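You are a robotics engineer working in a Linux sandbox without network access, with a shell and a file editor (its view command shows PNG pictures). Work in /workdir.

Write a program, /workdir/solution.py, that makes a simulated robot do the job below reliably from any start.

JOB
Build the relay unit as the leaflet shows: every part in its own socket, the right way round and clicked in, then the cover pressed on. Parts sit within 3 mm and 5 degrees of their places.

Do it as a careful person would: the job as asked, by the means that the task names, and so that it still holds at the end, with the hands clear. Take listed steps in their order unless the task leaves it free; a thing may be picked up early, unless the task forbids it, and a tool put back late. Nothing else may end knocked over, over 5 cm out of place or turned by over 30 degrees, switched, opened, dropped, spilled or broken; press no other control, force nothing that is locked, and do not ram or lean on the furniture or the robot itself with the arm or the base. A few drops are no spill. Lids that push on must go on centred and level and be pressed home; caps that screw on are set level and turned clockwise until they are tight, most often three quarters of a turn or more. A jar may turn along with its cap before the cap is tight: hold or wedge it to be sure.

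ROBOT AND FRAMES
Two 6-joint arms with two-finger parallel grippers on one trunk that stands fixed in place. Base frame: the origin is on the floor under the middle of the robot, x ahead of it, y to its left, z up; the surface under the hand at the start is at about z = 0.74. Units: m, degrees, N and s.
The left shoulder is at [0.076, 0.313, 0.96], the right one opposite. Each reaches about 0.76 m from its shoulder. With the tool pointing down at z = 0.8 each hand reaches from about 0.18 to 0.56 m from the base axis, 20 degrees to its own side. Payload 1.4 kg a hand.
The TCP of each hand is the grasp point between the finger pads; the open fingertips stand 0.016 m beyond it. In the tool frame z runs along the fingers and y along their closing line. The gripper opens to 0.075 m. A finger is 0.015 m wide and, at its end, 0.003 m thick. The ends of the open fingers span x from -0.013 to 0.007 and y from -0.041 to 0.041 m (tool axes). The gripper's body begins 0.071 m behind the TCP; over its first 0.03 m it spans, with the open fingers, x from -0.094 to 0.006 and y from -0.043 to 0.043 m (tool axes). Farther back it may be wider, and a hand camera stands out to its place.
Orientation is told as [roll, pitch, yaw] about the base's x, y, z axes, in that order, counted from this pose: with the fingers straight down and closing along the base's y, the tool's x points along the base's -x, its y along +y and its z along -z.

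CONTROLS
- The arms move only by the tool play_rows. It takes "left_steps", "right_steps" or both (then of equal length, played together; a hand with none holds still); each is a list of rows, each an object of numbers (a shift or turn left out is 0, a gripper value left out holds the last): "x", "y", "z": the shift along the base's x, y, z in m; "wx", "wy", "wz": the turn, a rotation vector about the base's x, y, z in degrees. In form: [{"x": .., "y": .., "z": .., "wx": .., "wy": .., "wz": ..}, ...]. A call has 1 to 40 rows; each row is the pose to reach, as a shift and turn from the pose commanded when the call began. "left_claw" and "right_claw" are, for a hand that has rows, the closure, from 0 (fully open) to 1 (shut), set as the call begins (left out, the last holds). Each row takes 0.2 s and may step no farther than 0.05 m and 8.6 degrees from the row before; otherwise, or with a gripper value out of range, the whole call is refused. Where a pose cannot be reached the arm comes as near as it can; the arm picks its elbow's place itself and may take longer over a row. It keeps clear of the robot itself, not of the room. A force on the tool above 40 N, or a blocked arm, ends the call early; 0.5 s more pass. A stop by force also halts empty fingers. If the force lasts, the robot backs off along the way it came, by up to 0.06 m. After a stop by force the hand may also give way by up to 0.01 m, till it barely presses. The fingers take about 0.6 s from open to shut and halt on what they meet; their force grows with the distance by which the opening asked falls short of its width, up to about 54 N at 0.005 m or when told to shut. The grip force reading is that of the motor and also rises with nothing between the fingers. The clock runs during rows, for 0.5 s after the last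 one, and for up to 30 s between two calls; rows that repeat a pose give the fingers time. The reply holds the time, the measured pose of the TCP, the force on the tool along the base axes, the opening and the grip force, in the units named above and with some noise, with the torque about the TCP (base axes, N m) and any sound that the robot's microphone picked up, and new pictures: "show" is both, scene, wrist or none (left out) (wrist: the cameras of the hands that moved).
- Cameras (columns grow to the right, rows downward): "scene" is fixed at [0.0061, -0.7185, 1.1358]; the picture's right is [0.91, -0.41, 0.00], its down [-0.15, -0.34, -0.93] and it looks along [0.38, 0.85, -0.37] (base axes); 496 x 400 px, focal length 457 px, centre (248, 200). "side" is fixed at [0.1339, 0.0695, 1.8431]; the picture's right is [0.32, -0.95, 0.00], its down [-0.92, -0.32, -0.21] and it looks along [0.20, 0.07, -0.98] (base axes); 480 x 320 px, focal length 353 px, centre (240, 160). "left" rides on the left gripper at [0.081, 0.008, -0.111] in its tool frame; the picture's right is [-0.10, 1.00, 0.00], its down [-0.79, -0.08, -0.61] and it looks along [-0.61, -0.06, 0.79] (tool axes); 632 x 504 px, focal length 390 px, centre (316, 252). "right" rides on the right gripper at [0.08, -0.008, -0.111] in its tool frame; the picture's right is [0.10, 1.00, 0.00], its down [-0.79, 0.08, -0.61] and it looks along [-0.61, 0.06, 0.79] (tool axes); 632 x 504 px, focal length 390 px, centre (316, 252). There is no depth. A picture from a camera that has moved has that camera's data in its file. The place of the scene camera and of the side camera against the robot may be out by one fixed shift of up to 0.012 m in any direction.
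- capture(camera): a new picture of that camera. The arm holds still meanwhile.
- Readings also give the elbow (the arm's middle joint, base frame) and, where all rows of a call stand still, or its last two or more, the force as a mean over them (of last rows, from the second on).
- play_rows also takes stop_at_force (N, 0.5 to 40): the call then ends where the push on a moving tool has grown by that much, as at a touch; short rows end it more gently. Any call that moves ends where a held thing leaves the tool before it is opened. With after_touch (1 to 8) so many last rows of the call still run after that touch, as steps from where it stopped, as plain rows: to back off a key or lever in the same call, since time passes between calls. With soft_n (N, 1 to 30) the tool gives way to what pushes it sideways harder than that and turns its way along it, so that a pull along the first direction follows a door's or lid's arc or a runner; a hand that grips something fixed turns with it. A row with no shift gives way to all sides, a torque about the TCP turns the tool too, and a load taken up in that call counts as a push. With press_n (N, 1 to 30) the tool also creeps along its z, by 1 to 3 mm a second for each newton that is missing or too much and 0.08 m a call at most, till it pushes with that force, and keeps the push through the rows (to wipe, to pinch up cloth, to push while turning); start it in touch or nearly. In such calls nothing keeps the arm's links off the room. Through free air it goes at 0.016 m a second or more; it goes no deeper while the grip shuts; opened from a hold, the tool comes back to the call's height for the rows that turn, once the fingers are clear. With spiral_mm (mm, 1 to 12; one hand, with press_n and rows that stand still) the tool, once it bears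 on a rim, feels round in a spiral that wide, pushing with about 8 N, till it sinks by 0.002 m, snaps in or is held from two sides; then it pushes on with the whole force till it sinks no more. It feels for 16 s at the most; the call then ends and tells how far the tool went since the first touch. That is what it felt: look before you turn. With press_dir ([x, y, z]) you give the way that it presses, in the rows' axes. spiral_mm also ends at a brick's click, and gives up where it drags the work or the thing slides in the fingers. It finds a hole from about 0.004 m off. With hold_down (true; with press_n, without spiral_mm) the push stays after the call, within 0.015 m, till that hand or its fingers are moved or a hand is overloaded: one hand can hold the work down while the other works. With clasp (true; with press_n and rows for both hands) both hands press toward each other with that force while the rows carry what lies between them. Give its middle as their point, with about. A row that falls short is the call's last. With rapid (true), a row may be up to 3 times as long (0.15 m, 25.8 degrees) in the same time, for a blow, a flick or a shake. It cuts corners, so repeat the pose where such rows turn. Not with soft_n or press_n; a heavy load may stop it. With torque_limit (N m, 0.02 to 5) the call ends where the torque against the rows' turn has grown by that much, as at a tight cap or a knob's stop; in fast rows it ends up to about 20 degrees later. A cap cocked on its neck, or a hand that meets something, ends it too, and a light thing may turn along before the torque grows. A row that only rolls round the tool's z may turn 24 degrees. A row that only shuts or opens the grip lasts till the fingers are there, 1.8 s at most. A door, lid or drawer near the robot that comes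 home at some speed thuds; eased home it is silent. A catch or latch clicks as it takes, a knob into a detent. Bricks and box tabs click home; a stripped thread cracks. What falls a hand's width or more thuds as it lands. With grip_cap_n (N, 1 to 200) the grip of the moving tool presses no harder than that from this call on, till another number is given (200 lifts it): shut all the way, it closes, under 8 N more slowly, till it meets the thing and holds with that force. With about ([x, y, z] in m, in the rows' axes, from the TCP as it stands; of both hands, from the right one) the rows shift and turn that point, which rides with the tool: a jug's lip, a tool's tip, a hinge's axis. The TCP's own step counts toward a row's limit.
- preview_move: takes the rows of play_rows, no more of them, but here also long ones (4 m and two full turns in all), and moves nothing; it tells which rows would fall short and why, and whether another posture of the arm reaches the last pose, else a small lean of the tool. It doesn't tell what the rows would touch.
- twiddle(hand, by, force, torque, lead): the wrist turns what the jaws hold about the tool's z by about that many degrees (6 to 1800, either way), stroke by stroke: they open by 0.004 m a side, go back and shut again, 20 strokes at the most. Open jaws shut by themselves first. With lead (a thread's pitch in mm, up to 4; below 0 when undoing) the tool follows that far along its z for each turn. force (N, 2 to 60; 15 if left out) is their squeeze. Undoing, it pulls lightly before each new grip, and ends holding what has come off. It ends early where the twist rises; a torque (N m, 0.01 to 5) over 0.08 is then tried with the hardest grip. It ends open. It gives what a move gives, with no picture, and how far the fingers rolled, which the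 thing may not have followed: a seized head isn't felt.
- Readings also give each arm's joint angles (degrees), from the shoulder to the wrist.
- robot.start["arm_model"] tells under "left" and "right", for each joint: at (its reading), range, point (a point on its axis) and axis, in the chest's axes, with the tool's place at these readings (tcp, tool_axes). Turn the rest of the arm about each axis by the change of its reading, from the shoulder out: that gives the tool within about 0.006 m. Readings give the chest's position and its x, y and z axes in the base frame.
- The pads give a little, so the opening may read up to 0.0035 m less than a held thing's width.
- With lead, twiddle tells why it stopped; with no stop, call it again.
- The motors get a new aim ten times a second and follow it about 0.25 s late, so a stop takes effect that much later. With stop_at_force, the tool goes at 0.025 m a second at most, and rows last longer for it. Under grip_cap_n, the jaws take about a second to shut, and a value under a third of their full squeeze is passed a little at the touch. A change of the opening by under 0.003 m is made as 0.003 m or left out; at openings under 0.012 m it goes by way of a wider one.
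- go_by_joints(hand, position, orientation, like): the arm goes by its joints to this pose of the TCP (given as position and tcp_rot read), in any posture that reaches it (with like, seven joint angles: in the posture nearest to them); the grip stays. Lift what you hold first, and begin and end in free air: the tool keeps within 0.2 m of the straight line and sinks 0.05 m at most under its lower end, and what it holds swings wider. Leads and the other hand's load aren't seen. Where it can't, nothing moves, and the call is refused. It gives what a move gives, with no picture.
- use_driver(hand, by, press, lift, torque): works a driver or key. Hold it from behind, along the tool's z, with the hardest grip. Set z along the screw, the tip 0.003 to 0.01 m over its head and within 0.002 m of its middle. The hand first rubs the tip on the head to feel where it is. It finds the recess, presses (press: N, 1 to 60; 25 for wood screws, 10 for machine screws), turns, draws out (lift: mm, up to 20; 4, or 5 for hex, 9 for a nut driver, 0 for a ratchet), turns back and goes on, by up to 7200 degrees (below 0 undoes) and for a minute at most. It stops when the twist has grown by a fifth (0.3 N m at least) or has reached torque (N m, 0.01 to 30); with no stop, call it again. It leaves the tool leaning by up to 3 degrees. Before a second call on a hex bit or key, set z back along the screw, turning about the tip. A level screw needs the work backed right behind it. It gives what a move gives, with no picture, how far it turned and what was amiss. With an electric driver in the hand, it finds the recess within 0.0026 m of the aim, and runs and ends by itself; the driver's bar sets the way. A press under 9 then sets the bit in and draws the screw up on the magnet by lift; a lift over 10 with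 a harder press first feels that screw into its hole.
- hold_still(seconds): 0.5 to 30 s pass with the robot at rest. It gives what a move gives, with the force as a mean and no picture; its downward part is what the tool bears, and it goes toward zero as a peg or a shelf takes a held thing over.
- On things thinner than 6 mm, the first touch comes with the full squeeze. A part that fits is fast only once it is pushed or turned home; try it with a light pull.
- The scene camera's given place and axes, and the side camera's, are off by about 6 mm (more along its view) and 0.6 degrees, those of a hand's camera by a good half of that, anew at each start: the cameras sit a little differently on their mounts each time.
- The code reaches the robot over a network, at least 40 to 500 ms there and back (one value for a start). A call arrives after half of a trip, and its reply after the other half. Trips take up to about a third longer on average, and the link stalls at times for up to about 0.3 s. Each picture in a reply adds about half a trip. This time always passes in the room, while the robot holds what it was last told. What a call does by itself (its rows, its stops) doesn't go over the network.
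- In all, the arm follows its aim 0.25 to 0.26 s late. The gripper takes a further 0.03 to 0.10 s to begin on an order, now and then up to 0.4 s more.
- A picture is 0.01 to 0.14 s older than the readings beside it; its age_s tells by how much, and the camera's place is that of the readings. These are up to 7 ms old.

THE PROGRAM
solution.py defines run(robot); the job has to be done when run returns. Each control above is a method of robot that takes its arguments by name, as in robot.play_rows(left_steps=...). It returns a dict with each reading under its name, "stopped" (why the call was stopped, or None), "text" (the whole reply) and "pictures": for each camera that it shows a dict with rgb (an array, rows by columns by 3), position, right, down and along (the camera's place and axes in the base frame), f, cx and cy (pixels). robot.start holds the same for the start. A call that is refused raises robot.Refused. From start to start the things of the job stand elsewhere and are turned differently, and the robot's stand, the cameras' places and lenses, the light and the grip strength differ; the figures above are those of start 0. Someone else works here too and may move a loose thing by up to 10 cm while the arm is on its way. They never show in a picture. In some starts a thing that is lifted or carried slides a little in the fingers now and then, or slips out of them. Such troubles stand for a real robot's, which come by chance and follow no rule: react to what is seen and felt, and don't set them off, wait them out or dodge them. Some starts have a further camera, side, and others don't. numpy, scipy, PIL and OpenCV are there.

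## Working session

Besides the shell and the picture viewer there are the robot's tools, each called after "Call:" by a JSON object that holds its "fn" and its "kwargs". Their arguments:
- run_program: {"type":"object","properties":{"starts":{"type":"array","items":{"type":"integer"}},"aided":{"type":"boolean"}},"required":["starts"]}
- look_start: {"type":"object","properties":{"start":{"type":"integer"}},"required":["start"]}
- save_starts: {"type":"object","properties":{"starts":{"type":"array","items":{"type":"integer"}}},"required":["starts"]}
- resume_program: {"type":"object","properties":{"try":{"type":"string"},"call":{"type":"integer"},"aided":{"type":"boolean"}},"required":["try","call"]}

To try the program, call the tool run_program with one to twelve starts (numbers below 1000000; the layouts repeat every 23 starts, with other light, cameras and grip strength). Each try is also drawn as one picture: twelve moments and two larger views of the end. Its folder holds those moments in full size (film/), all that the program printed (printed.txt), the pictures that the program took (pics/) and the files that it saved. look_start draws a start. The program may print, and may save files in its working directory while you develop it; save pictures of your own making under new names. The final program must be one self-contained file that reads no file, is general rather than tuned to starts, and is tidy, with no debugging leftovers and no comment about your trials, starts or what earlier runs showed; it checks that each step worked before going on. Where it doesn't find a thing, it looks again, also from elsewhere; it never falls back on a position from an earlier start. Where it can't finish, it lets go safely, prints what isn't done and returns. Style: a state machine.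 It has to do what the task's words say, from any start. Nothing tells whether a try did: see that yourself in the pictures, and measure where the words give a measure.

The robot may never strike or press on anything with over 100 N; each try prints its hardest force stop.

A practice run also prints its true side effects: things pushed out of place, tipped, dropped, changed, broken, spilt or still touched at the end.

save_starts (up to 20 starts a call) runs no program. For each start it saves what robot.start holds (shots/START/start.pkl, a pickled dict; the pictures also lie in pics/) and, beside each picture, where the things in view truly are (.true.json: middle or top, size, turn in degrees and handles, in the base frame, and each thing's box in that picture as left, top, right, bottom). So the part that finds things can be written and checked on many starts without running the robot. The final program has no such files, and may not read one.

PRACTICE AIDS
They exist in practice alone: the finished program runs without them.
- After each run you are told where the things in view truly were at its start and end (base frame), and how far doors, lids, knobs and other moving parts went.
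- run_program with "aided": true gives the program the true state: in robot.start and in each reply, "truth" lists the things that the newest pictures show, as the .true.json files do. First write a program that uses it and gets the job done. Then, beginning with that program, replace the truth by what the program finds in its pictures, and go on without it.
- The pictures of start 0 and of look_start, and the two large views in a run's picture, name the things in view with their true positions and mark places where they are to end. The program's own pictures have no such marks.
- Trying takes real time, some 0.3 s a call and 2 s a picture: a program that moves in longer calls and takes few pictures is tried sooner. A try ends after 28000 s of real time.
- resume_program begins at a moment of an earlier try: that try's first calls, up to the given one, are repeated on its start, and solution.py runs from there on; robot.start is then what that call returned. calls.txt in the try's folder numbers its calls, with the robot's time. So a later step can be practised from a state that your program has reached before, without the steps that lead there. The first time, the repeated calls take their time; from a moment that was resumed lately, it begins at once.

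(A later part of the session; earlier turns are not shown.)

```bash
cd /workdir; cat src/l_hand.py; cat src/i_reach.py
```

```text
from k_rig import *

# ----------------------------------------------------------------------------- working by sight


def squared(kind, grip, pose):
    """The tool's pose in a thing's frame, turned and shifted so that the pads lie on the faces of a grip."""
    axis, solid = kind.grips[grip]
    touch = carry(pose, (0, 0, 10))
    closing = np.eye(3)[axis] * np.sign(pose[axis, 1])
    centred = np.where(np.arange(3) == axis, (solid.low + solid.high) / 2, touch)
    fingers = unit(pose[:3, 2] - closing * (pose[:3, 2] @ closing))
    return frame(np.c_[np.cross(closing, fingers), closing, fingers], centred - 10 * fingers)


def single_grasp(kind, grip, pose):
    return Grasps(kind, pose[None], np.array([grip]))[0]


def grip_trust(grasp, mm, degrees):
    """Information matrix of a held thing's pose: it can only slide and turn between the pads.

    A thin thing is seen edge on, which does not show its turn; that is left as it was.
    """
    to_touch = step_map(grasp.pose @ shift(z=10))
    return to_touch.T @ stiffness((mm, 0.15, mm), (0.4, degrees if grasp.width > 8 else 0.05, 0.4)) @ to_touch


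def ray_doubt(pose, point, eye, across, along, degrees):
    """Covariance of a pose of which a point is known better across a camera's ray than along it."""
    ray, back = unit(carry(pose, point) - eye) @ pose[:3, :3], step_map(shift(*-point))
    doubt = np.linalg.inv(stiffness(across, degrees))
    doubt[:3, :3] += along ** 2 * np.outer(ray, ray)
    return back @ doubt @ back.T


def best_fit(fits, enough):
    """The first fit that is good enough, else the best."""
    best = None
    for fit in fits:
        if best is None or fit.quality > best.quality + 0.03:
            best = fit
        if best.quality > enough:
            break
    return best


class Hands(Rig):
    """Takes, follows and releases things with the help of the hands' cameras."""

    def close_in(self, arm, goal, locate, back, height, tolerance):
        """Bring the tool to a height behind a pose, which locate finds anew each time; return that pose."""
        for attempt in range(6):
            self.approach(arm, moved(goal, height * back), back)
            goal = locate()
            miss = carry(goal, TIP) + height * back - carry(arm.tool, TIP)
            say("close in", height, miss, np.linalg.norm(np.cross(miss, back)), apart(goal, arm.tool)[1])  # dev
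            worst = max(np.linalg.norm(np.cross(miss, back)), abs(miss @ back) / 3, apart(goal, arm.tool)[1] / 2)
            if worst < tolerance * (1 + 0.2 * attempt):
                break
        return goal

    def take(self, arm, thing, grasp):
        """Shut the fingers on a thing that lies between them."""
        pose = inverse(thing.pose) @ arm.tool
        self.set_opening(arm, 0)
        say("gripped", arm.opening, "of", grasp.width, "off", step_to(grasp.pose, pose) / STEP_UNITS)  # dev
        if not max(grasp.width - 4.5, 0.6) < arm.opening < grasp.width + 4.5:
            raise Trouble(f"the fingers did not close on the {thing.kind.name} as they should")
        arm.held, arm.grasp = thing, single_grasp(grasp.kind, grasp.grip, squared(grasp.kind, grasp.grip, pose))
        thing.in_hand = True

    def let_go(self, arm, by):
        self.set_opening(arm, arm.grasp.opened(by))
        arm.held.in_hand, arm.held = self.other(arm).held is arm.held, None

    @staticmethod
    def held_at(arm, view, pose):
        arm.grasp, arm.held.pose = single_grasp(arm.held.kind, arm.grasp.grip, inverse(pose) @ view.tool), pose

    def fit_held(self, arm, view, mm, degrees):
        """Find the held thing between the fingers and tell how well; unless it has slid, its distance counts only in part."""
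        kind, grasp = arm.held.kind, arm.grasp
        if arm.opening < max(grasp.width - 4.5, 0.6):
            raise Trouble(f"the {kind.name} has left the fingers")
        square = single_grasp(kind, grasp.grip, squared(kind, grasp.grip, grasp.pose))
        prior, trust = view.tool @ inverse(square.pose), grip_trust(square, mm, degrees)
        starts = [view.tool @ shift(x, 0, z + 10) @ spin(1, angle) @ shift(z=-10) @ inverse(grasp.pose)
                  for angle, x, z in itertools.product((0, -12, 12), (0, -4, 4), (0, -4, 4))]

        def attempt(start, hold):
            fit = fit_pose(kind.shape, start, [view], (8, 4, 2), prior, hold)
            step = step_to(prior, fit.pose)
            fit.quality -= np.clip(0.05 * (math.sqrt(step @ trust @ step) - 1), 0, 0.13)
            return fit

        best = best_fit(map(attempt, starts[:1] + starts, [trust, grip_trust(square, mm, 0.3)] + [trust / 4] * len(starts)), 0.72)
        trace("held", view, kind.shape, best.pose, best.quality)  # dev
        say("held", best.quality, step_to(grasp.pose, inverse(best.pose) @ view.tool) / STEP_UNITS)  # dev
        if best.quality < 0.35:
            raise Trouble(f"the {kind.name} in the hand could not be made out")
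        middle = carry(best.pose, kind.shape.middle)
        ray, change = unit(middle - view.pose[:3, 3]), middle - carry(prior, kind.shape.middle)
        if kind.small and np.linalg.norm(np.cross(change, ray)) < max(0.8, mm):
            best.pose = moved(best.pose, -0.6 * (change @ ray) * ray)
        self.held_at(arm, view, best.pose)
        return best.quality

    def fit_thing(self, thing, view, mm, degrees, good=0.7):
        """Find a thing that stands still near its known pose."""
        trust = np.linalg.inv(about_middle(thing.kind, thing.pose, mm, degrees))
        others = [(other.kind.shape, other.pose) for other in self.scene.everything([thing])
                  if other.kind is not LEAFLET and np.linalg.norm(other.middle - thing.middle) < thing.kind.radius + 30]
        best = best_fit((fit_pose(thing.kind.shape, thing.pose, [view], reaches, thing.pose, trust, others, len(reaches) - 2)
                         for reaches in ((6, 3, 2), (18, 9, 4, 2))), good)
        trace("thing", view, thing.kind.shape, best.pose, best.quality)  # dev
        say("thing", thing.kind.name, best.quality, step_to(thing.pose, best.pose) / STEP_UNITS)  # dev
        if best.quality < good - 0.15:
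            raise Trouble(f"the {thing.kind.name} is not where it was")
        thing.pose = best.pose

    def side_view(self, arm, thing):
        """The other hand's picture of a thing at an arm's fingers, placed so that it shows the thing at its known pose."""
        view, known = self.look(self.other(arm)), thing.pose
        view.blockers += [(shape, inverse(view.pose) @ arm.tool) for shape in (fingers_shape(round(arm.opening)), PALM)]
        self.fit_thing(thing, view, 4.0, 2.0)
        view.pose, thing.pose = known @ inverse(thing.pose) @ view.pose, known
        return view

    def fit_meeting(self, giver, taker, offset):
        """Find an offered thing and each hand's fingers in the two hands' pictures.

        offset carries the taker's poses into the giver's frame; it is returned anew.
        """
        own, theirs, thing = self.look(giver), self.look(taker), giver.held
        shapes = {arm: fingers_shape(round(2 * arm.opening) / 2) for arm in (giver, taker)} | {thing: thing.kind.shape}
        poses = {giver: own.tool, taker: offset @ theirs.tool, thing: own.tool @ inverse(giver.grasp.pose)}
        info = np.zeros((12, 12))
        info[:6, :6], info[6:, 6:] = grip_trust(giver.grasp, 2.0, 3.0), stiffness(3.0, 0.7)
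        for view, target in ((theirs, giver), (own, taker), (own, thing), (theirs, thing)):
            theirs.pose, pose = poses[taker] @ inverse(taker.mount), poses[target]
            rows = np.c_[np.eye(6) * (target is thing), np.eye(6) * (target is taker)]
            rows[:, 6:] -= step_map(inverse(poses[taker]) @ pose) * (view is theirs)
            point, along, degrees = (thing.kind.shape.middle, 2.5, 1.0) if target is thing else (TIP, 6.0, 2.0)
            noise = ray_doubt(pose, point, view.pose[:3, 3], 0.25, along, degrees)
            trust = np.linalg.inv(rows @ np.linalg.inv(info) @ rows.T + noise / 4)
            others = [(shapes[key], poses[key]) for key in poses if key not in (target, self.arms[view.hand])]
            ray = unit(pose[:3, 3] - (own if view is theirs else theirs).pose[:3, 3])
            offsets, reaches = [0 * ray, -2.5 * ray, 2.5 * ray], (12, 6, 3, 2)
            if target is thing:
                offsets, reaches = offsets + [mm * axis for axis in view.pose[:3, :2].T for mm in (-5, 5)], reaches[1:]
            fit = best_fit((fit_pose(shapes[target], moved(pose, by), [view], reaches, pose, trust, others) for by in offsets), 0.78)
            trace("meet", view, shapes[target], fit.pose, fit.quality)  # dev
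            say("meet", view.hand[0], target is thing, fit.count, fit.quality, (carry(fit.pose, point) - carry(pose, point)) @ view.pose[:3, :3])  # dev
            if fit.quality > (0.45 if target is thing else 0.6):
                weight = np.linalg.inv(4 * np.linalg.inv(fit.info + stiffness(50, 30)) + noise)
                info += rows.T @ weight @ rows
                change = np.linalg.solve(info, rows.T @ weight @ step_to(pose, fit.pose))
                poses[thing], poses[taker] = nudge(poses[thing], change[:6]), nudge(poses[taker], change[6:])
            elif view is own and target is thing:
                self.fit_held(giver, own, 2.0, 6.0)
                poses[thing] = thing.pose
        self.held_at(giver, own, poses[thing])
        return poses[taker] @ inverse(theirs.tool)
from h_scene import *

# ----------------------------------------------------------------------------- room to move

TIP = np.array([1.4, 0.0, 16.0])
BODY = [box(104, 116, -93, -59, -42), box(64, 64, -190, -93, -44), box(50, 56, -143, -93, 88), box(90, 26, -136, -112, 25)]
# Balls that stand for the limbs: number of the link, place in it, radius.
LIMBS = ([(1, (0, 0, z), 48) for z in (140, 200, 264)] + [(2, (-55, 0, z), 42) for z in (50, 110, 170)]
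         + [(3, (0, 0, 0), 45), (4, (0, 0, 0), 42), (6, (-42, 0, -85), 70), (6, (88, 0, -118), 38)])
LIMB_RADII = np.array([radius for _, _, radius in LIMBS], float)
FOREARM = slice(3, 8)


def gripper_cloud():
    """Points on the gripper, the play that each needs, and the side of the finger that carries it (0: none)."""
    rows = []
    for z in (16, 13, 9.5, 5.5, 1, -4, -10, -17, -25, -35, -47):
        front, back, inner, outer = (np.interp(-z, -FINGER[:, 0], column) for column in FINGER.T[1:])
        for x in np.linspace(back, front, min(6, math.ceil((front - back) / 4) + 1)):
            rows += [(x, side * y, z, 0.03 * (16 - z), side) for side in (-1, 1) for y in (inner, outer)]
    rows += [(*point, 3, 0) for solid in BODY for point in solid.skin(45)]
    rows = np.array(rows, np.float32)
    return rows[:, :3], rows[:, 3], rows[:, 4]


CLOUD, CLOUD_PLAY, CLOUD_SIDE = gripper_cloud()


def carry_all(poses, points):
    """carry for an array of poses."""
    poses = poses.astype(np.float32)
    return points.astype(np.float32) @ poses[:, :3, :3].transpose(0, 2, 1) + poses[:, None, :3, 3]


def inverses(poses):
    out = np.tile(np.eye(4), (len(poses), 1, 1))
    out[:, :3, :3] = poses[:, :3, :3].transpose(0, 2, 1)
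    out[:, :3, 3:] = -out[:, :3, :3] @ poses[:, :3, 3:]
    return out


def moved(poses, offsets):
    out = poses.copy()
    out[..., :3, 3] += offsets
    return out


def gripper_points(poses, openings):
    spread = np.multiply.outer(np.broadcast_to(openings, len(poses)) / 2, CLOUD_SIDE).astype(np.float32)
    return carry_all(poses, CLOUD) + spread[..., None] * poses[:, None, :3, 1].astype(np.float32)


def gripper_distance(points, openings):
    """A lower bound of the distance from the gripper, for sets of points in its frame."""
    x, y, z = np.ascontiguousarray(np.moveaxis(points, -1, 0))
    y, depth = np.abs(y), 16 - z
    across = y - np.reshape(openings, (-1, 1)).astype(np.float32) / 2
    back, outer = np.minimum(-3.2 - 0.89 * depth, 36.3 - 1.65 * depth), np.maximum(2.1 + 0.175 * depth, 0.42 * depth - 4.8)
    least = functools.reduce(np.maximum, (-depth, depth - 78, x - 8, (back - x) * 0.76, -across, across - outer))
    for solid in BODY:
        (left, _, low), (right, side, high) = solid.low.tolist(), solid.high.tolist()
        least = np.minimum(least, functools.reduce(np.maximum, (left - x, x - right, y - side, low - z, z - high)))
    return least


def limb_points(hand, joints):
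    chain = links(hand, joints)
    return np.stack([chain[link][..., :3, :] @ (*place, 1) for link, place, _ in LIMBS], -2)


def strain(joints, care=1.0):
    """Cost of postures: none in the middle of the joints' ranges, infinite near their ends and with a straight elbow."""
    margins = np.minimum(joints - LOW_LIMIT, HIGH_LIMIT - joints)
    possible = (margins.min(-1) > 3 * care) & (joints[..., 2] > 20 + 12 * care)
    margins[..., 2] = np.minimum(margins[..., 2], (joints[..., 2] - 26) * 0.55)
    margins[..., 4] = (margins[..., 4] - 6) * 0.6
    return np.where(possible, (np.maximum(20 - margins, 0) ** 2).sum(-1) / 100, np.inf)


def tight(room, least, care=1.0):
    """Cost of having little room."""
    return np.where(room >= least * care, (1.3 * least / np.maximum(room, least / 3)) ** 2, np.inf)


class Arm:
    """One arm: its readings, the pose that it aims at, its camera's mount and what it holds."""

    def __init__(self, name, calibration):
        self.name, self.calibration = name, calibration
        self.reading = self.aim = self.mount = None
        self.opening, self.shut, self.force, self.gain = OPEN, False, np.zeros(3), np.ones(3)
        self.held = self.grasp = None

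    @property
    def tool(self):
        return self.calibration.true_pose(self.name, joints_for(self.name, self.reading))

    @property
    def home(self):
        return shift(280, SIDE[self.name] * 430, TABLE + 210) @ spin(2, SIDE[self.name] * 30) @ spin(1, 180)

    def joints(self, poses):
        return joints_for(self.name, inverse(self.calibration.foot_error(self.name)) @ poses)

    def poses(self, joints):
        return self.calibration.foot_error(self.name) @ links(self.name, joints)[-1]

    def angles(self, poses):
        """The joint angles as the motors count them."""
        return self.joints(poses) - self.calibration.errors[self.name][:6]

    def strain(self, poses, care=1.0):
        return strain(self.angles(poses), care)

    def within_reach(self, pose):
        """The pose, tipped about the fingertips as little as it takes to keep the joints off their ends."""
        x, y, _ = pose[:3, 3] - shoulder(self.name)
        foot = shift(*carry(pose, TIP)) @ spin(2, math.degrees(math.atan2(y, x)))
        poses = foot @ spins(1, np.array(sorted(range(-24, 25, 2), key=abs))) @ inverse(foot) @ pose
        angles = self.angles(poses)
        margins = np.minimum(angles - LOW_LIMIT, HIGH_LIMIT - angles)[:, 2:4] - (14, 3)
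        return poses[np.minimum(margins.min(1), 0).argmax()]

    def softness(self, poses):
        """How many mm the arm gives for each newton that pushes up on the fingertips."""
        chain, tips = links(self.name, self.joints(poses)), poses[:, :3, :3] @ TIP + poses[:, :3, 3]
        levers = [np.cross(link[:, :3, axis], tips - link[:, :3, 3])[:, 2] for link, (axis, _) in zip(chain, JOINT_AXES)]
        return (1 / JOINT_STIFFNESS) @ np.square(levers) / 1000

    def room(self, poses, openings, solids, far=15.0):
        """How far the gripper and the limbs stay from solids at each pose."""
        limbs = limb_points(self.name, self.joints(poses))[:, FOREARM]
        return np.minimum(clearance(gripper_points(poses, openings), CLOUD_PLAY, solids, far),
                          clearance(limbs, LIMB_RADII[FOREARM], solids, far))

    def load_room(self, poses, solids, far=15.0):
        """The same for the thing that is held."""
        if self.held is None:
            return np.full(len(poses), far)
        return clearance(carry_all(poses @ inverse(self.grasp.pose), self.held.kind.skin), 0.0, solids, far)

    def room_to(self, other, poses):
        """How far it stays from the other arm."""
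        points = gripper_points(inverse(other.tool) @ poses, self.opening)
        grippers = (gripper_distance(points, other.opening) - CLOUD_PLAY).min(1)
        return np.minimum(grippers, limb_room(self, poses, other, other.tool[None]))

    def courses(self, start, goal):
        """Ways by the joints from one pose to another, raised more and more, as functions of the share done."""
        first, last = self.joints(start), self.joints(goal)

        def course(lift, back, shares):
            poses = self.poses(first + shares[:, None] * (last - first))
            inward = unit((shoulder(self.name) - poses[:, :3, 3]) * (1, 1, 0))
            rise = lift * np.sin(math.pi / 2 * np.minimum(1, 4 * np.minimum(shares, 1 - shares)))
            return moved(poses, rise[:, None] * (UP + back * inward))

        return [functools.partial(course, 0, 0)] + [
            functools.partial(course, lift, back) for lift in (30, 70, 120) for back in (0, 0.5, 1.2)]

    def way(self, start, goal, groups, other, wanted):
        """Poses along a way that keeps the wanted room to each group of solids, except near its ends; or None."""
        shares = np.linspace(0, 1, 61)
        for course in self.courses(start, goal):
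            poses = course(shares)
            room = np.array([np.minimum(self.room(poses, self.opening, solids, 30), self.load_room(poses, solids, 30))
                             for solids in groups] + [self.room_to(other, poses)])
            gone, left = (np.linalg.norm(poses[:, :3, 3] - pose[:3, 3], axis=1) for pose in (start, goal))
            first, last = np.minimum(room[:, :1], wanted) - 1.5, np.minimum(room[:, -1:], wanted) - 1.5
            needed = np.minimum(wanted, np.minimum(first + gone * wanted / 150, last + left * wanted / 150))
            joints = self.angles(poses)
            low, high = np.min([LOW_LIMIT + 3, *joints[[0, -1]]], 0), np.max([HIGH_LIMIT - 3, *joints[[0, -1]]], 0)
            if (room >= needed).all() and (joints > low - 1).all() and (joints < high + 1).all() and joints[:, 2].min() > 9:
                steps = np.array([apart(a, b) for a, b in zip(poses, poses[1:])]) / (34, 6.5)
                effort = np.r_[0, np.cumsum(np.maximum(steps.max(1), np.abs(np.diff(joints, axis=0)).max(1) / 9) + 1e-6)]
                marks = np.linspace(0, effort[-1], math.ceil(effort[-1]) + 1)[1:]
                return list(course(np.interp(marks, effort, shares)))
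        return None

    def viewpoints(self, point, distance, solids, earlier):
        """Tool poses from which the camera sees a point beyond the fingers, and their costs.

        Views from the earlier camera places cost more.
        """
        x, y, _ = point - shoulder(self.name)
        grid = np.array(list(itertools.product(range(-60, 61, 20), range(-30, 41, 10), range(-90, 91, 30), (1, 1.25, 1.6))))
        turns = spins(2, grid[:, 0]) @ spins(1, 180 - grid[:, 1]) @ spins(2, grid[:, 0] + grid[:, 2])
        turns = spin(2, math.degrees(math.atan2(y, x))) @ turns
        camera = inverse(self.mount)
        ray = camera[:3, :3] @ unit((0, -0.31, 1))
        sight = turns[:, :3, :3] @ ray
        eyes = point - sight * distance * grid[:, 3:]
        poses = moved(turns, eyes - turns[:, :3, :3] @ camera[:3, 3])
        costs = self.strain(poses) + 5 * (grid[:, 3] - 1) + 12 * (sight[:, 2] + 0.88) ** 2 + (grid[:, 2] / 150) ** 2
        for eye in earlier:
            costs += 5 * np.exp(-(np.linalg.norm(sight - unit(point - eye), axis=1) / 0.45) ** 2)
        good = np.nonzero(np.isfinite(costs))[0]
        lines = point - sight[good, None] * np.linspace(12, 150, 30)[:, None]
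        blocked = clearance(lines, 0.0, [solid for solid in solids if solid.distance(point[None])[0] > 3], 8.0) < 2
        return poses[good], costs[good] + 4 * blocked + tight(self.room(poses[good], self.opening, solids, 30), 14)


def limb_room(arm, poses, other, other_poses):
    """How far the limbs of two arms stay from each other and from the other gripper."""
    own, theirs = limb_points(arm.name, arm.joints(poses)), limb_points(other.name, other.joints(other_poses))
    gaps = np.linalg.norm(own[:, :, None] - theirs[:, None], axis=3) - LIMB_RADII - LIMB_RADII[:, None]
    gaps[:, -2:, -2:] = np.inf
    return gaps.min((1, 2))
```

```bash
cd /workdir; cat src/j_plan.py
```

```text
from i_reach import *

# ----------------------------------------------------------------------------- choosing grasps

LEAST_OPENING = 12.5


class Grasps:
    """Ways to hold a thing: the tool's pose in its frame, the number of the grip, its width, touch and cost."""

    def __init__(self, kind, pose, grip):
        self.kind, self.pose, self.grip = kind, pose, grip
        self.width, self.touch, self.cost = np.zeros(len(grip)), np.zeros((len(grip), 3)), np.zeros(len(grip))
        for number, (axis, solid) in enumerate(kind.grips):
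            own, size = grip == number, solid.high - solid.low
            counts = np.where(np.arange(3) == axis, 1, np.clip(np.round(size), 3, 40)).astype(int)
            face = solid.low + size * (np.argwhere(np.ones(counts)) + 0.5) / counts
            x, _, z = np.moveaxis(carry_all(inverses(pose[own]), face), -1, 0)
            pad = np.clip(np.min([15.8 - z, 7.5 - x, (x + 17.3 - 0.89 * z) * 0.76, z + 12], 0) / 1.5, 0, 1) + 1e-9
            area = pad.mean(1) * size.prod() / size[axis]
            self.width[own], self.touch[own] = size[axis], pad @ face / pad.sum(1, keepdims=True)
            self.cost[own] = (35 if kind.small else 150) / area

    def __getitem__(self, index):
        some = copy.copy(self)
        for name in ("pose", "grip", "width", "touch", "cost"):
            setattr(some, name, getattr(self, name)[index])
        return some

    def opened(self, by):
        return np.clip(self.width + by, LEAST_OPENING, OPEN)


@functools.lru_cache(maxsize=None)
def grasps_of(kind):
    poses, grips = [], []
    for number, (axis, solid) in enumerate(kind.grips):
        size, first, second = solid.high - solid.low, (axis + 1) % 3, (axis + 2) % 3
        counts = np.where(np.arange(3) == axis, 1, np.clip(np.round(size / 3.2), 2, 8) + 1).astype(int)
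        tips = np.array(list(itertools.product(*(np.linspace(low, high, count) if count > 1 else [(low + high) / 2]
                                                 for low, high, count in zip(solid.low, solid.high, counts)))))
        for angle, flip in itertools.product(range(0, 360, 15), (0, 180)):
            rot = (spin(axis, angle) @ frame(np.eye(3)[:, [second, axis, first]]) @ spin(2, flip))[:3, :3]
            poses += [frame(rot, tip - rot @ TIP) for tip in tips]
            grips += [number] * len(tips)
    grasps = Grasps(kind, np.array(poses), np.array(grips))
    grasps = grasps[grasps.cost < 1.8]
    skin = np.concatenate([solid.skin(3 if kind.small else 8) for solid in kind.solids])
    room = [gripper_distance(carry_all(inverses(some.pose), skin), some.width + 2.2).min(1)
            for some in (grasps[i:i + 200] for i in range(0, len(grasps.cost), 200))]
    return grasps[np.concatenate(room) > 1.0]


def way_out(poses):
    """The direction in which the tool leaves a thing on the bench: between upward and backward."""
    return unit(UP - poses[..., :3, 2])


def pair_room(giver, takers, least):
    """How far two grippers stay from each other while one takes a thing over, if that is more than least."""
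    local = inverse(giver.pose) @ takers.pose
    room = np.where(local[:, 2, 2] < 0.65, 8.0, 0.0)
    for theirs, own, gap in ((0, 9, 0), (0, 0, 0), (8, 0, 0), (0, 9, 12), (8, 0, -12), (0, 9, 30), (8, 0, -30)):
        left = np.nonzero(room >= least)[0]
        poses = shift(z=max(-gap, 0)) @ local[left] @ shift(z=-max(gap, 0))
        widths = takers[left].opened(own) if own else takers.width[left]
        width = giver.opened(theirs) if theirs else giver.width
        gaps = gripper_distance(gripper_points(poses, widths), width) - CLOUD_PLAY
        if gap == 0:
            gaps = np.minimum(gaps, gripper_distance(gripper_points(inverses(poses), width), widths) - CLOUD_PLAY)
        room[left] = np.minimum(room[left], gaps.min(1, initial=8.0))
    return room


class Plan:
    """An arm's grasp of a thing, the state that follows, the pose to bring the thing to, and the other arm's grasp."""

    def __init__(self, cost=np.inf, arm=None, grasp=None, state=None, pose=None, taker=None):
        self.cost, self.arm, self.grasp, self.state, self.pose, self.taker = cost, arm, grasp, state, pose, taker


class Planner:
    """Finds the cheapest way to get one thing into its seat.

    It shuns the failures, which are (arm, tool's pose) pairs; with less care it takes narrower margins.
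    """

    HAND_OVER, SET_DOWN, DETOUR = 1.5, 2.5, 9.0
    MEETING_TURNS = np.array([spin(2, yaw) @ spin(0, roll) @ spin(1, pitch) for yaw in range(-45, 46, 15)
                              for roll in range(-45, 46, 15) for pitch in range(0, 360, 15)])

    def __init__(self, scene, arms, thing, seat, failures, care):
        self.scene, self.arms, self.kind, self.seat = scene, arms, thing.kind, seat
        self.failures, self.care = failures, care
        self.solids = FURNITURE + scene.solids([thing])
        self.grasps = grasps_of(self.kind)
        self.known = {}

    def remember(self, key, make):
            self.known[key] = make()

    def shunned(self, arm, poses):
        return sum(3 * np.exp(-(np.linalg.norm(poses[:, :3, 3] - pose[:3, 3], axis=1) / 60) ** 2
                              - np.square(poses[:, :3, :3] - pose[:3, :3]).sum((1, 2)) / 0.3)
                   for name, pose in self.failures if name == arm.name)

    def posture(self, arm, poses, backs):
        """Cost of the arm's posture and of its camera's view, at poses and on the way there."""
        eye = unit(poses[:, :3, :3] @ (inverse(arm.mount)[:3, 3] - TIP))
        costs = np.maximum(arm.strain(poses, self.care), arm.strain(moved(poses, backs), self.care) / 2)
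        costs += 14 * np.maximum(0.65 - eye[:, 2], 0) ** 2 + self.shunned(arm, poses)
        return np.where(poses[:, 2, 2] < -0.5, costs + 2.5 * (1 + poses[:, 2, 2]), np.inf)

    def pick_costs(self, arm, pose, grasps, lying=None):
        """Cost of taking the thing from a pose, or of setting it down there, by each grasp, and how far to open.

        If it is lying otherwise, the closing fingers have to turn it into that pose.
        """
        poses, spans = pose @ grasps.pose, grasps.width
        if lying is not None:
            spans = 2 * np.abs(carry_all(inverses(poses) @ lying, self.kind.skin)[..., 1]).max(1)
        costs, openings = self.posture(arm, poses, 30 * way_out(poses)) + grasps.cost, np.zeros(len(poses))
        solids = self.solids + [solid.at(pose if lying is None else lying) for solid in self.kind.solids]
        good = np.nonzero(np.isfinite(costs))[0]
        costs[good] += tight(arm.room(moved(poses[good], 2.2 * UP), grasps.width[good], self.solids, 6.0), 1.2) / 2
        good = np.nonzero(np.isfinite(costs))[0]
        extra = np.full(len(good), np.inf)
        for by in (14, 9, 6):
            some = np.nonzero(extra > (4 / by) ** 2)[0]
            places, opened = poses[good[some]], np.clip(spans[good[some]] + by, LEAST_OPENING, OPEN)
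            rooms = [arm.room(moved(places, 2.2 * UP + gap * way_out(places)), opened, solids, 6.0) for gap in (0, 14)]
            cost = tight(np.minimum(*rooms), 1.2) / 2 + (4 / by) ** 2
            better = cost < extra[some]
            extra[some[better]], openings[good[some[better]]] = cost[better], opened[better]
        costs[good] += extra
        return costs, openings

    def place_costs(self, arm, grasps):
        """Cost of putting the thing into its seat by each grasp, and the seat's twin that has this cost."""
        table = []
        for twin in self.kind.twins:
            poses = self.seat @ twin @ grasps.pose
            lever = np.linalg.norm(grasps.touch[:, :2], axis=1) / (0.4 * self.kind.radius)
            costs = self.posture(arm, poses, (self.kind.depth + 22) * UP) + grasps.cost + lever ** 2
            costs += np.maximum(arm.softness(poses) - 4.2, 0) ** 2
            for openings, lift in ((grasps.width, 0), (grasps.opened(6), 0), (grasps.opened(6), 14)):
                good = np.nonzero(np.isfinite(costs))[0]
                room = arm.room(moved(poses[good], lift * UP), openings[good], self.solids, 8.0)
                costs[good] += tight(room, 1.2, self.care) / 2
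            table.append(costs)
        return np.min(table, 0), np.argmin(table, 0)

    def meeting(self, arm, giver, taker):
        """Cost and pose of the thing at which the other arm can take it over."""
        other = self.arms[OTHER[arm.name]]
        across = unit(SIDE[arm.name] * (taker.pose[:3, 2] - giver.pose[:3, 2]))
        square = unit(np.cross(across, giver.pose[:3, 0] + 0.3 * giver.pose[:3, 1]))
        turns = self.MEETING_TURNS @ frame([square, across, np.cross(square, across)]) @ shift(*-self.kind.shape.middle)
        poses = np.concatenate([shift(x, y, TABLE + z) @ turns for x, y, z in (
            (330, 0, 80), (330, 0, 130), (330, 0, 190), (400, 0, 130), (340, 70, 130), (340, -70, 130))])
        costs = (poses[:, 2, 3] - TABLE) / 400
        for hand, grasp, back in ((arm, giver, 0), (other, taker, 0), (arm, giver, 50), (other, taker, 60)):
            good = np.nonzero(np.isfinite(costs))[0]
            costs[good] += hand.strain(poses[good] @ grasp.pose @ shift(z=-back)) / 2
        good = np.argsort(costs)[:min(250, np.isfinite(costs).sum())]
        if len(good) == 0:
            return np.inf, None
        own, theirs = poses[good] @ giver.pose, poses[good] @ taker.pose
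        room = np.min([arm.room(own, giver.opened(8), self.solids, 40), other.room(theirs, taker.opened(9), self.solids, 40),
                       clearance(carry_all(poses[good], self.kind.skin), 0.0, self.solids, 40),
                       limb_room(arm, own, other, theirs)], 0)
        costs = costs[good] + tight(room, 14) / 2
        return costs.min(), poses[good[costs.argmin()]]

    def takers(self, arm):
        """Grasps by which an arm can insert the thing, and their costs."""
        def make():
            costs = self.place_costs(arm, self.grasps)[0]
            chosen = varied(self.grasps, costs, 300, 3.0)
            return self.grasps[chosen], costs[chosen]

        return self.remember(arm.name, make)

    def hand_over(self, arm, grasp):
        """The cheapest hand-overs from a grasp, as (cost without the meeting, taker) pairs; the cameras' rays should cross."""
        def make():
            other = self.arms[OTHER[arm.name]]
            takers, costs = self.takers(other)
            own, theirs = (unit((poses @ inverse(hand.mount))[..., :3, 3] - self.kind.shape.middle)
                           for hand, poses in ((arm, grasp.pose), (other, takers.pose)))
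            room = pair_room(grasp, takers, 1.3 * self.care)
            costs = costs + self.HAND_OVER + 1.5 * tight(room, 1.3, self.care) + 2 * (theirs @ own) ** 4
            return [(costs[k], takers[k]) for k in varied(takers, costs, 5, 1e3)]

        return self.remember((arm.name, np.round(grasp.pose, 2).tobytes()), make)

    def onward(self, starts, best):
        """The cheapest plan that inserts or hands over, for (arm, grasps, costs so far) triples, if it beats best."""
        pairs = []
        for arm, grasps, costs in starts:
            ends, twins = self.place_costs(arm, grasps)
            i = np.argmin(costs + ends)
            if costs[i] + ends[i] < best.cost:
                best = Plan(costs[i] + ends[i], arm, grasps[i], "insert", self.seat @ self.kind.twins[twins[i]])
        for arm, grasps, costs in starts:
            least = self.takers(self.arms[OTHER[arm.name]])[1].min(initial=np.inf) + self.HAND_OVER
            for i in varied(grasps, costs, 120, 3.0):
                if costs[i] + least < min([best.cost] + [pair.cost + 1 for pair in pairs]):
                    pairs += [Plan(costs[i] + cost, arm, grasps[i], "hand over", None, taker)
                              for cost, taker in self.hand_over(arm, grasps[i])]
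        for plan in sorted(pairs, key=lambda pair: pair.cost)[:60]:
            if plan.cost + 0.3 < best.cost:
                key = (plan.arm.name, np.round(np.r_[plan.grasp.pose[:3, :3], plan.taker.pose[:3, :3]] * 9).astype(int).tobytes())
                cost, _ = self.remember(key, lambda: self.meeting(plan.arm, plan.grasp, plan.taker))
                plan.cost += cost
                best = min(best, plan, key=lambda one: one.cost)
        return best

    def picks(self, pose, lying=None):
        """For each arm that can take the thing from a pose: the arm, its grasps and their costs."""
        def make():
            some = self.grasps[(pose @ self.grasps.pose)[:, 2, 2] < -0.5]
            tips = gripper_points(pose @ some.pose, some.width)[:, CLOUD[:, 2] > 12, 2].min(1)
            rise = np.maximum(carry(pose, self.kind.skin)[:, 2].min() - tips, 0)
            upward = pose[2, :3] - (some.pose[:, :3, 1] @ pose[2, :3])[:, None] * some.pose[:, :3, 1]
            some = Grasps(self.kind, moved(some.pose, rise[:, None] * upward), some.grip)
            return some[some.cost < 5]

        grasps, starts = self.remember(np.round(pose[2, :3] + 2, 4).tobytes(), make), []
        for arm in self.arms.values():
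            costs = self.pick_costs(arm, pose, grasps, lying)[0]
            good = np.isfinite(costs)
            if good.any():
                starts.append((arm, grasps[good], costs[good]))
        return starts

    def least_cost(self):
        return min(self.takers(arm)[1].min(initial=np.inf) for arm in self.arms.values())

    def rough_pick(self, pose):
        """The cheapest pick that only serves to move the thing; the fingers may turn it, into the plan's pose."""
        best, level = Plan(), levelled(self.kind, pose, range(6))
        for degrees in (0, 10, -10, 20, -20, 30, -30):
            square = turned(self.kind, level, spin(2, degrees)[:3, :3])
            for arm, grasps, costs in self.picks(square, pose):
                axes = np.array([axis for axis, _ in self.kind.grips])[grasps.grip]
                slope = np.degrees(np.arcsin(np.abs(pose[2, axes])))
                costs = costs + (degrees / 12) ** 2 + (slope / 12) ** 2 + self.least_cost() + self.DETOUR
                best = min(best, Plan(costs.min(), arm, grasps[costs.argmin()], "move", square), key=lambda plan: plan.cost)
        return best

    def pulls(self, pose):
        """Shifts along the bench that bring a part nearer and into the open, the best first."""
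        points, middle = carry(pose, self.kind.skin), carry(pose, self.kind.shape.middle)
        pulls = np.array([spin(2, angle)[:3, 0] * mm for angle in range(0, 360, 20) for mm in (24, 40, 60, 85, 110)])
        swept = points + UP * (1.5 + max(0, TABLE - points[:, 2].min()))
        obstacles, shares = self.solids[len(FURNITURE):], np.linspace(0.1, 1, 10)
        free = np.min([clearance(swept + share * pulls[:, None], 0.0, obstacles, 5.0) for share in shares], 0) > 0
        reach = np.min([np.linalg.norm((middle + pulls - shoulder(name))[:, :2], axis=1) for name in SIDE], 0)
        room = np.min([clearance(swept + pulls[:, None], 0.0, [solid for solid in obstacles if solid.high[2] > middle[2]], 16.0),
                       [self.scene.on_mat(point) - 10 for point in middle + pulls]], 0)
        costs = (np.maximum(reach - 470, 0) + np.maximum(310 - middle[0] - pulls[:, 0], 0)) / 20
        costs += (16 - room) / 8 + np.linalg.norm(pulls, axis=1) / 150
        return sorted(zip(costs[free], pulls[free]), key=lambda pair: pair[0])

    def drag(self, pose):
        """The cheapest way to rake a part elsewhere with the shut fingers, as (arm, tool's pose, pull), or None.

        The fingertips go down behind the part, or else on its far edge, or else on its top.
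        """
        points, middle = carry(pose, self.kind.skin), carry(pose, self.kind.shape.middle)
        own, line = [solid.at(pose) for solid in self.kind.solids], middle + np.arange(25, 0, -0.25)[:, None] * UP
        top, low = line[np.argmax(clearance(line[:, None], 0.0, own, 1.0) < 0.5), 2], points[:, 2].min()
        grid = np.array(list(itertools.product(range(-40, 41, 10), [*range(-24, 40, 8), *range(40, 60, 2)], range(-110, 111, 10))))
        best, pulls = (np.inf, None), self.pulls(pose)[:30]
        for arm in self.arms.values():
            x, y, _ = middle - shoulder(arm.name)
            turns = spins(2, math.degrees(math.atan2(y, x)) + grid[:, 0]) @ spins(1, 180 - grid[:, 1]) @ spins(2, grid[:, 2])
            turns = moved(turns, -np.c_[(turns[:, :3, :3] @ TIP)[:, :2], gripper_points(turns, 0)[:, CLOUD[:, 2] > 12, 2].min(1)])
            poses = moved(turns, np.r_[middle[:2], top])
            good = np.nonzero(np.isfinite(arm.strain(poses, 0.3)))[0]
            good = good[arm.room(poses[good], 0, self.solids, 8.0) > 1.5]
            turns, slants = turns[good[::len(good) // 400 + 1]], np.abs(grid[good[::len(good) // 400 + 1], 1])
            for base, pull in pulls:
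                extent = ((middle - points) @ unit(pull)).max()
                for extra, back, height in ((0, extent + 7, low + 3), (0.5, extent + 2, max(top - 3, low + 3)), (1.5, 0, top)):
                    if base + extra > best[0]:
                        break
                    poses = moved(turns, np.r_[(middle - back * unit(pull))[:2], height])
                    stations = [poses, moved(poses, pull / 2), moved(poses, pull), moved(poses, 12 * UP)]
                    costs = np.max([arm.strain(places, 0.3) for places in stations], 0) / 3 + slants / 60
                    costs += base + extra + self.shunned(arm, poses)
                    good = np.nonzero(costs < best[0])[0]
                    rooms = [arm.room(places[good], 0, self.solids, 8.0) for places in stations]
                    rooms += [arm.room(moved(places[good], (low + 1 - height) * UP), 0, self.solids[len(FURNITURE):], 8.0)
                              for places in stations[1:3]]
                    costs = costs[good] + tight(np.min(rooms, 0), 1.5) / 2
                    if costs.min(initial=np.inf) < best[0]:
                        best = (costs.min(), (arm, poses[good[costs.argmin()]], pull))
        return best[1]

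    def free_spots(self):
        """Places on the mat, within easy reach of both arms or of one, that have room round them."""
        points = np.array([(x, y, TABLE + 4) for x in range(280, 461, 15) for y in range(-330, 331, 15)
                           if self.scene.on_mat((x, y)) > 25 + self.kind.radius / 2], float)
        room = clearance(points[:, None], self.kind.radius, self.solids[len(FURNITURE):], 45.0)
        spots = []
        for x, y in ((310, 0), (350, 130), (350, -130)):
            costs = tight(room, 6) + (45 - room) / 25 + (np.hypot(points[:, 0] - x, points[:, 1] - y) / 110) ** 2
            if np.isfinite(costs).any() and all(np.linalg.norm(points[costs.argmin()] - spot) > 50 for spot in spots):
                spots.append(points[costs.argmin()])
        return spots

    def resting_places(self):
        """Poses to set the thing down in: the board askew on the housing's rim, anything else on the mat."""
        if self.kind is BOARD:
            return [self.seat @ shift(z=8.1) @ spin(2, side * yaw) for yaw in (45, 70, 90, 110, 135) for side in (-1, 1)]
        poses = []
        for spot, stand, yaw in itertools.product(self.free_spots(), self.kind.stands, range(0, 360, 30)):
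            pose = spin(2, yaw) @ RESTING[stand] @ shift(*-self.kind.shape.middle)
            poses.append(shift(spot[0], spot[1], TABLE - carry(pose, self.kind.shape.points)[:, 2].min()) @ pose)
        return poses

    def set_downs(self, starts, best):
        """The cheapest plan that sets the thing down to be taken anew, if it beats best."""
        options = []
        for pose in self.resting_places():
            for arm, grasps, costs in starts:
                chosen = varied(grasps, np.where((pose @ grasps.pose)[:, 2, 2] < -0.5, costs, np.inf), 25)
                if len(chosen):
                    totals = costs[chosen] + self.pick_costs(arm, pose, grasps[chosen])[0] / 2 + self.SET_DOWN
                    options.append(Plan(totals.min(), arm, grasps[chosen[totals.argmin()]], "set down", pose))
        least = self.least_cost() + 0.5
        for plan in sorted(options, key=lambda option: option.cost)[:60]:
            if plan.cost + least < best.cost:
                rest = self.onward(self.picks(plan.pose), Plan(best.cost - plan.cost))
                if rest.arm:
                    plan.cost += rest.cost
                    best = plan
        return best

    def plan(self, starts):
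        best = self.set_downs(starts, self.onward(starts, Plan()))
        if best.state == "hand over":
            best.pose = self.meeting(best.arm, best.grasp, best.taker)[1]
        return best


def varied(grasps, costs, count, cell=6.0):
    """Numbers of the cheapest grasps, the best first, of which no two have the same turn and nearly the same place."""
    order = np.argsort(costs)[:np.isfinite(costs).sum()]
    keys = np.c_[np.round(grasps.pose[order, :3, 1:3].reshape(-1, 6) * 9), np.round(grasps.touch[order] / cell)]
    return order[np.sort(np.unique(keys, axis=0, return_index=True)[1])[:count]]
```

```bash
cd /workdir; cat dev/devrun.py dev/stub.py dev/build.py dev/ed.py; ls runs | tail -15; grep -n "slant" src/*.py | head
```

```text
"dev runner with checkpoints"
import sys; sys.path.insert(0,'/workdir/src'); sys.path.insert(0,'/workdir/dev')
from m_job import *
import ck,time,traceback,a_base,collections
np.set_printoptions(precision=1,suppress=True,linewidth=170)
def run(robot,resume=None,until=None,hook=None,patient=True,limit=2500):
    spy=ck.Spy(robot); t0=time.time(); troubles=[]
    if resume:
        job,name,spy.n=ck.undump(resume,spy); state=getattr(job,name)
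    else: job=Job(spy); state=job.survey
    def log(*a): print(*a,file=open('log.txt','a'))
    try:
        if hook: state=hook(job) or state
        while state and spy.n<limit and job.patience>-20:
            ck.dump((job,state.__name__,spy.n),f'ck/{spy.n}_{state.__name__}.pkl')
            if until and until(job,state.__name__): break
            spy.tag=state.__name__; job.patience-=1
            log(f'[{spy.n}] {time.time()-t0:.0f}s',state.__name__,job.step.kind.name if job.steps else '')
            try: state=state()
            except (Trouble,ValueError) as trouble:
                log('TROUBLE',spy.n,spy.tag,trouble); troubles.append(spy.n)
                if isinstance(trouble,ValueError): log(traceback.format_exc())
                if not patient or len(troubles)>25: break
                state=job.recover
    except Exception: log(traceback.format_exc()); print(traceback.format_exc()[-300:])
    finally:
        ck.dump((a_base.TRACE,spy.log),'trace.pkl'); print('calls',spy.n,'troubles',len(troubles),'left',len(job.steps),'%.0fs'%(time.time()-t0))
import sys; sys.path.insert(0,'/workdir/dev')
import devrun
def run(robot): devrun.run(robot,limit=1800)
"build the single-file solution:  python dev/build.py [out]"
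import re,glob,sys,ast
HEAD='''"""Builds the relay unit: the board into the housing, each part into its socket, and the cover on top.

Models of the things are fitted to the hand cameras' pictures. A survey calibrates the arms and finds what lies where;
then a state machine (Job) takes each thing of the leaflet in turn, turns it the right way up by hand-overs where
needed, steers it into its seat by sight and presses it until it clicks. Lengths are in mm and angles in degrees.
"""
'''
parts=[]
for f in sorted(glob.glob('/workdir/src/[a-z]_*.py')):
    lines=[l for l in open(f).read().split('\n') if not l.rstrip().endswith('# dev') and not re.match(r'from [a-z]_\w+ import \*',l)]
    parts.append('\n'.join(lines).strip('\n'))
src=HEAD+'\n\n\n'.join(parts)+'\n'
src=re.sub(r'\n{4,}','\n\n\n',src)
tree=ast.parse(src)
names=[n.name for n in ast.walk(tree) if isinstance(n,(ast.FunctionDef,ast.ClassDef))]+[t.id for n in tree.body if isinstance(n,ast.Assign) for x in n.targets for t in ast.walk(x) if isinstance(t,ast.Name)]
for n in sorted(set(names)):
    if len(re.findall(r'\b'+n+r'\b',src))<2 and not n.startswith('__') and n!='run': print('unused',n)
out=sys.argv[1] if len(sys.argv)>1 else '/workdir/solution.py'
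open(out,'w').write(src); print(out,len(src.split('\n')),'lines; longest',max(map(len,src.split('\n'))))
def sub(f,a,b,n=1):
    f='/workdir/src/'+f; s=open(f).read(); assert s.count(a)>=1,(f,a); open(f,'w').write(s.replace(a,b) if n==0 else s.replace(a,b,n))
def between(f,a,b,new):
    f='/workdir/src/'+f; s=open(f).read(); i=s.index(a); j=s.index(b,i) if b else len(s); open(f,'w').write(s[:i]+new+s[j:])
033_start5
033_start6
033_start8
033_start9
034_start1
035_start10
035_start11
035_start4
035_start5
035_start6
035_start7
035_start8
035_start9
036_start9
037_start9
src/a_base.py:113:def slant(pose):
src/j_plan.py:285:            turns, slants = turns[good[::len(good) // 400 + 1]], np.abs(grid[good[::len(good) // 400 + 1], 1])
src/j_plan.py:293:                    costs = np.max([arm.strain(places, 0.3) for places in stations], 0) / 3 + slants / 60
src/m_job.py:169:        say("plan", arm.name, plan.state, plan.cost, "tilt", 180 - slant(goal), "grasp", grasp.cost, grasp.width, apart(twist, np.eye(4))[1])  # dev
src/m_job.py:203:        say("drag", arm.name, "tilt", 180 - slant(goal), pull, carry(goal, TIP) - thing.middle, arm.angles(goal))  # dev
```

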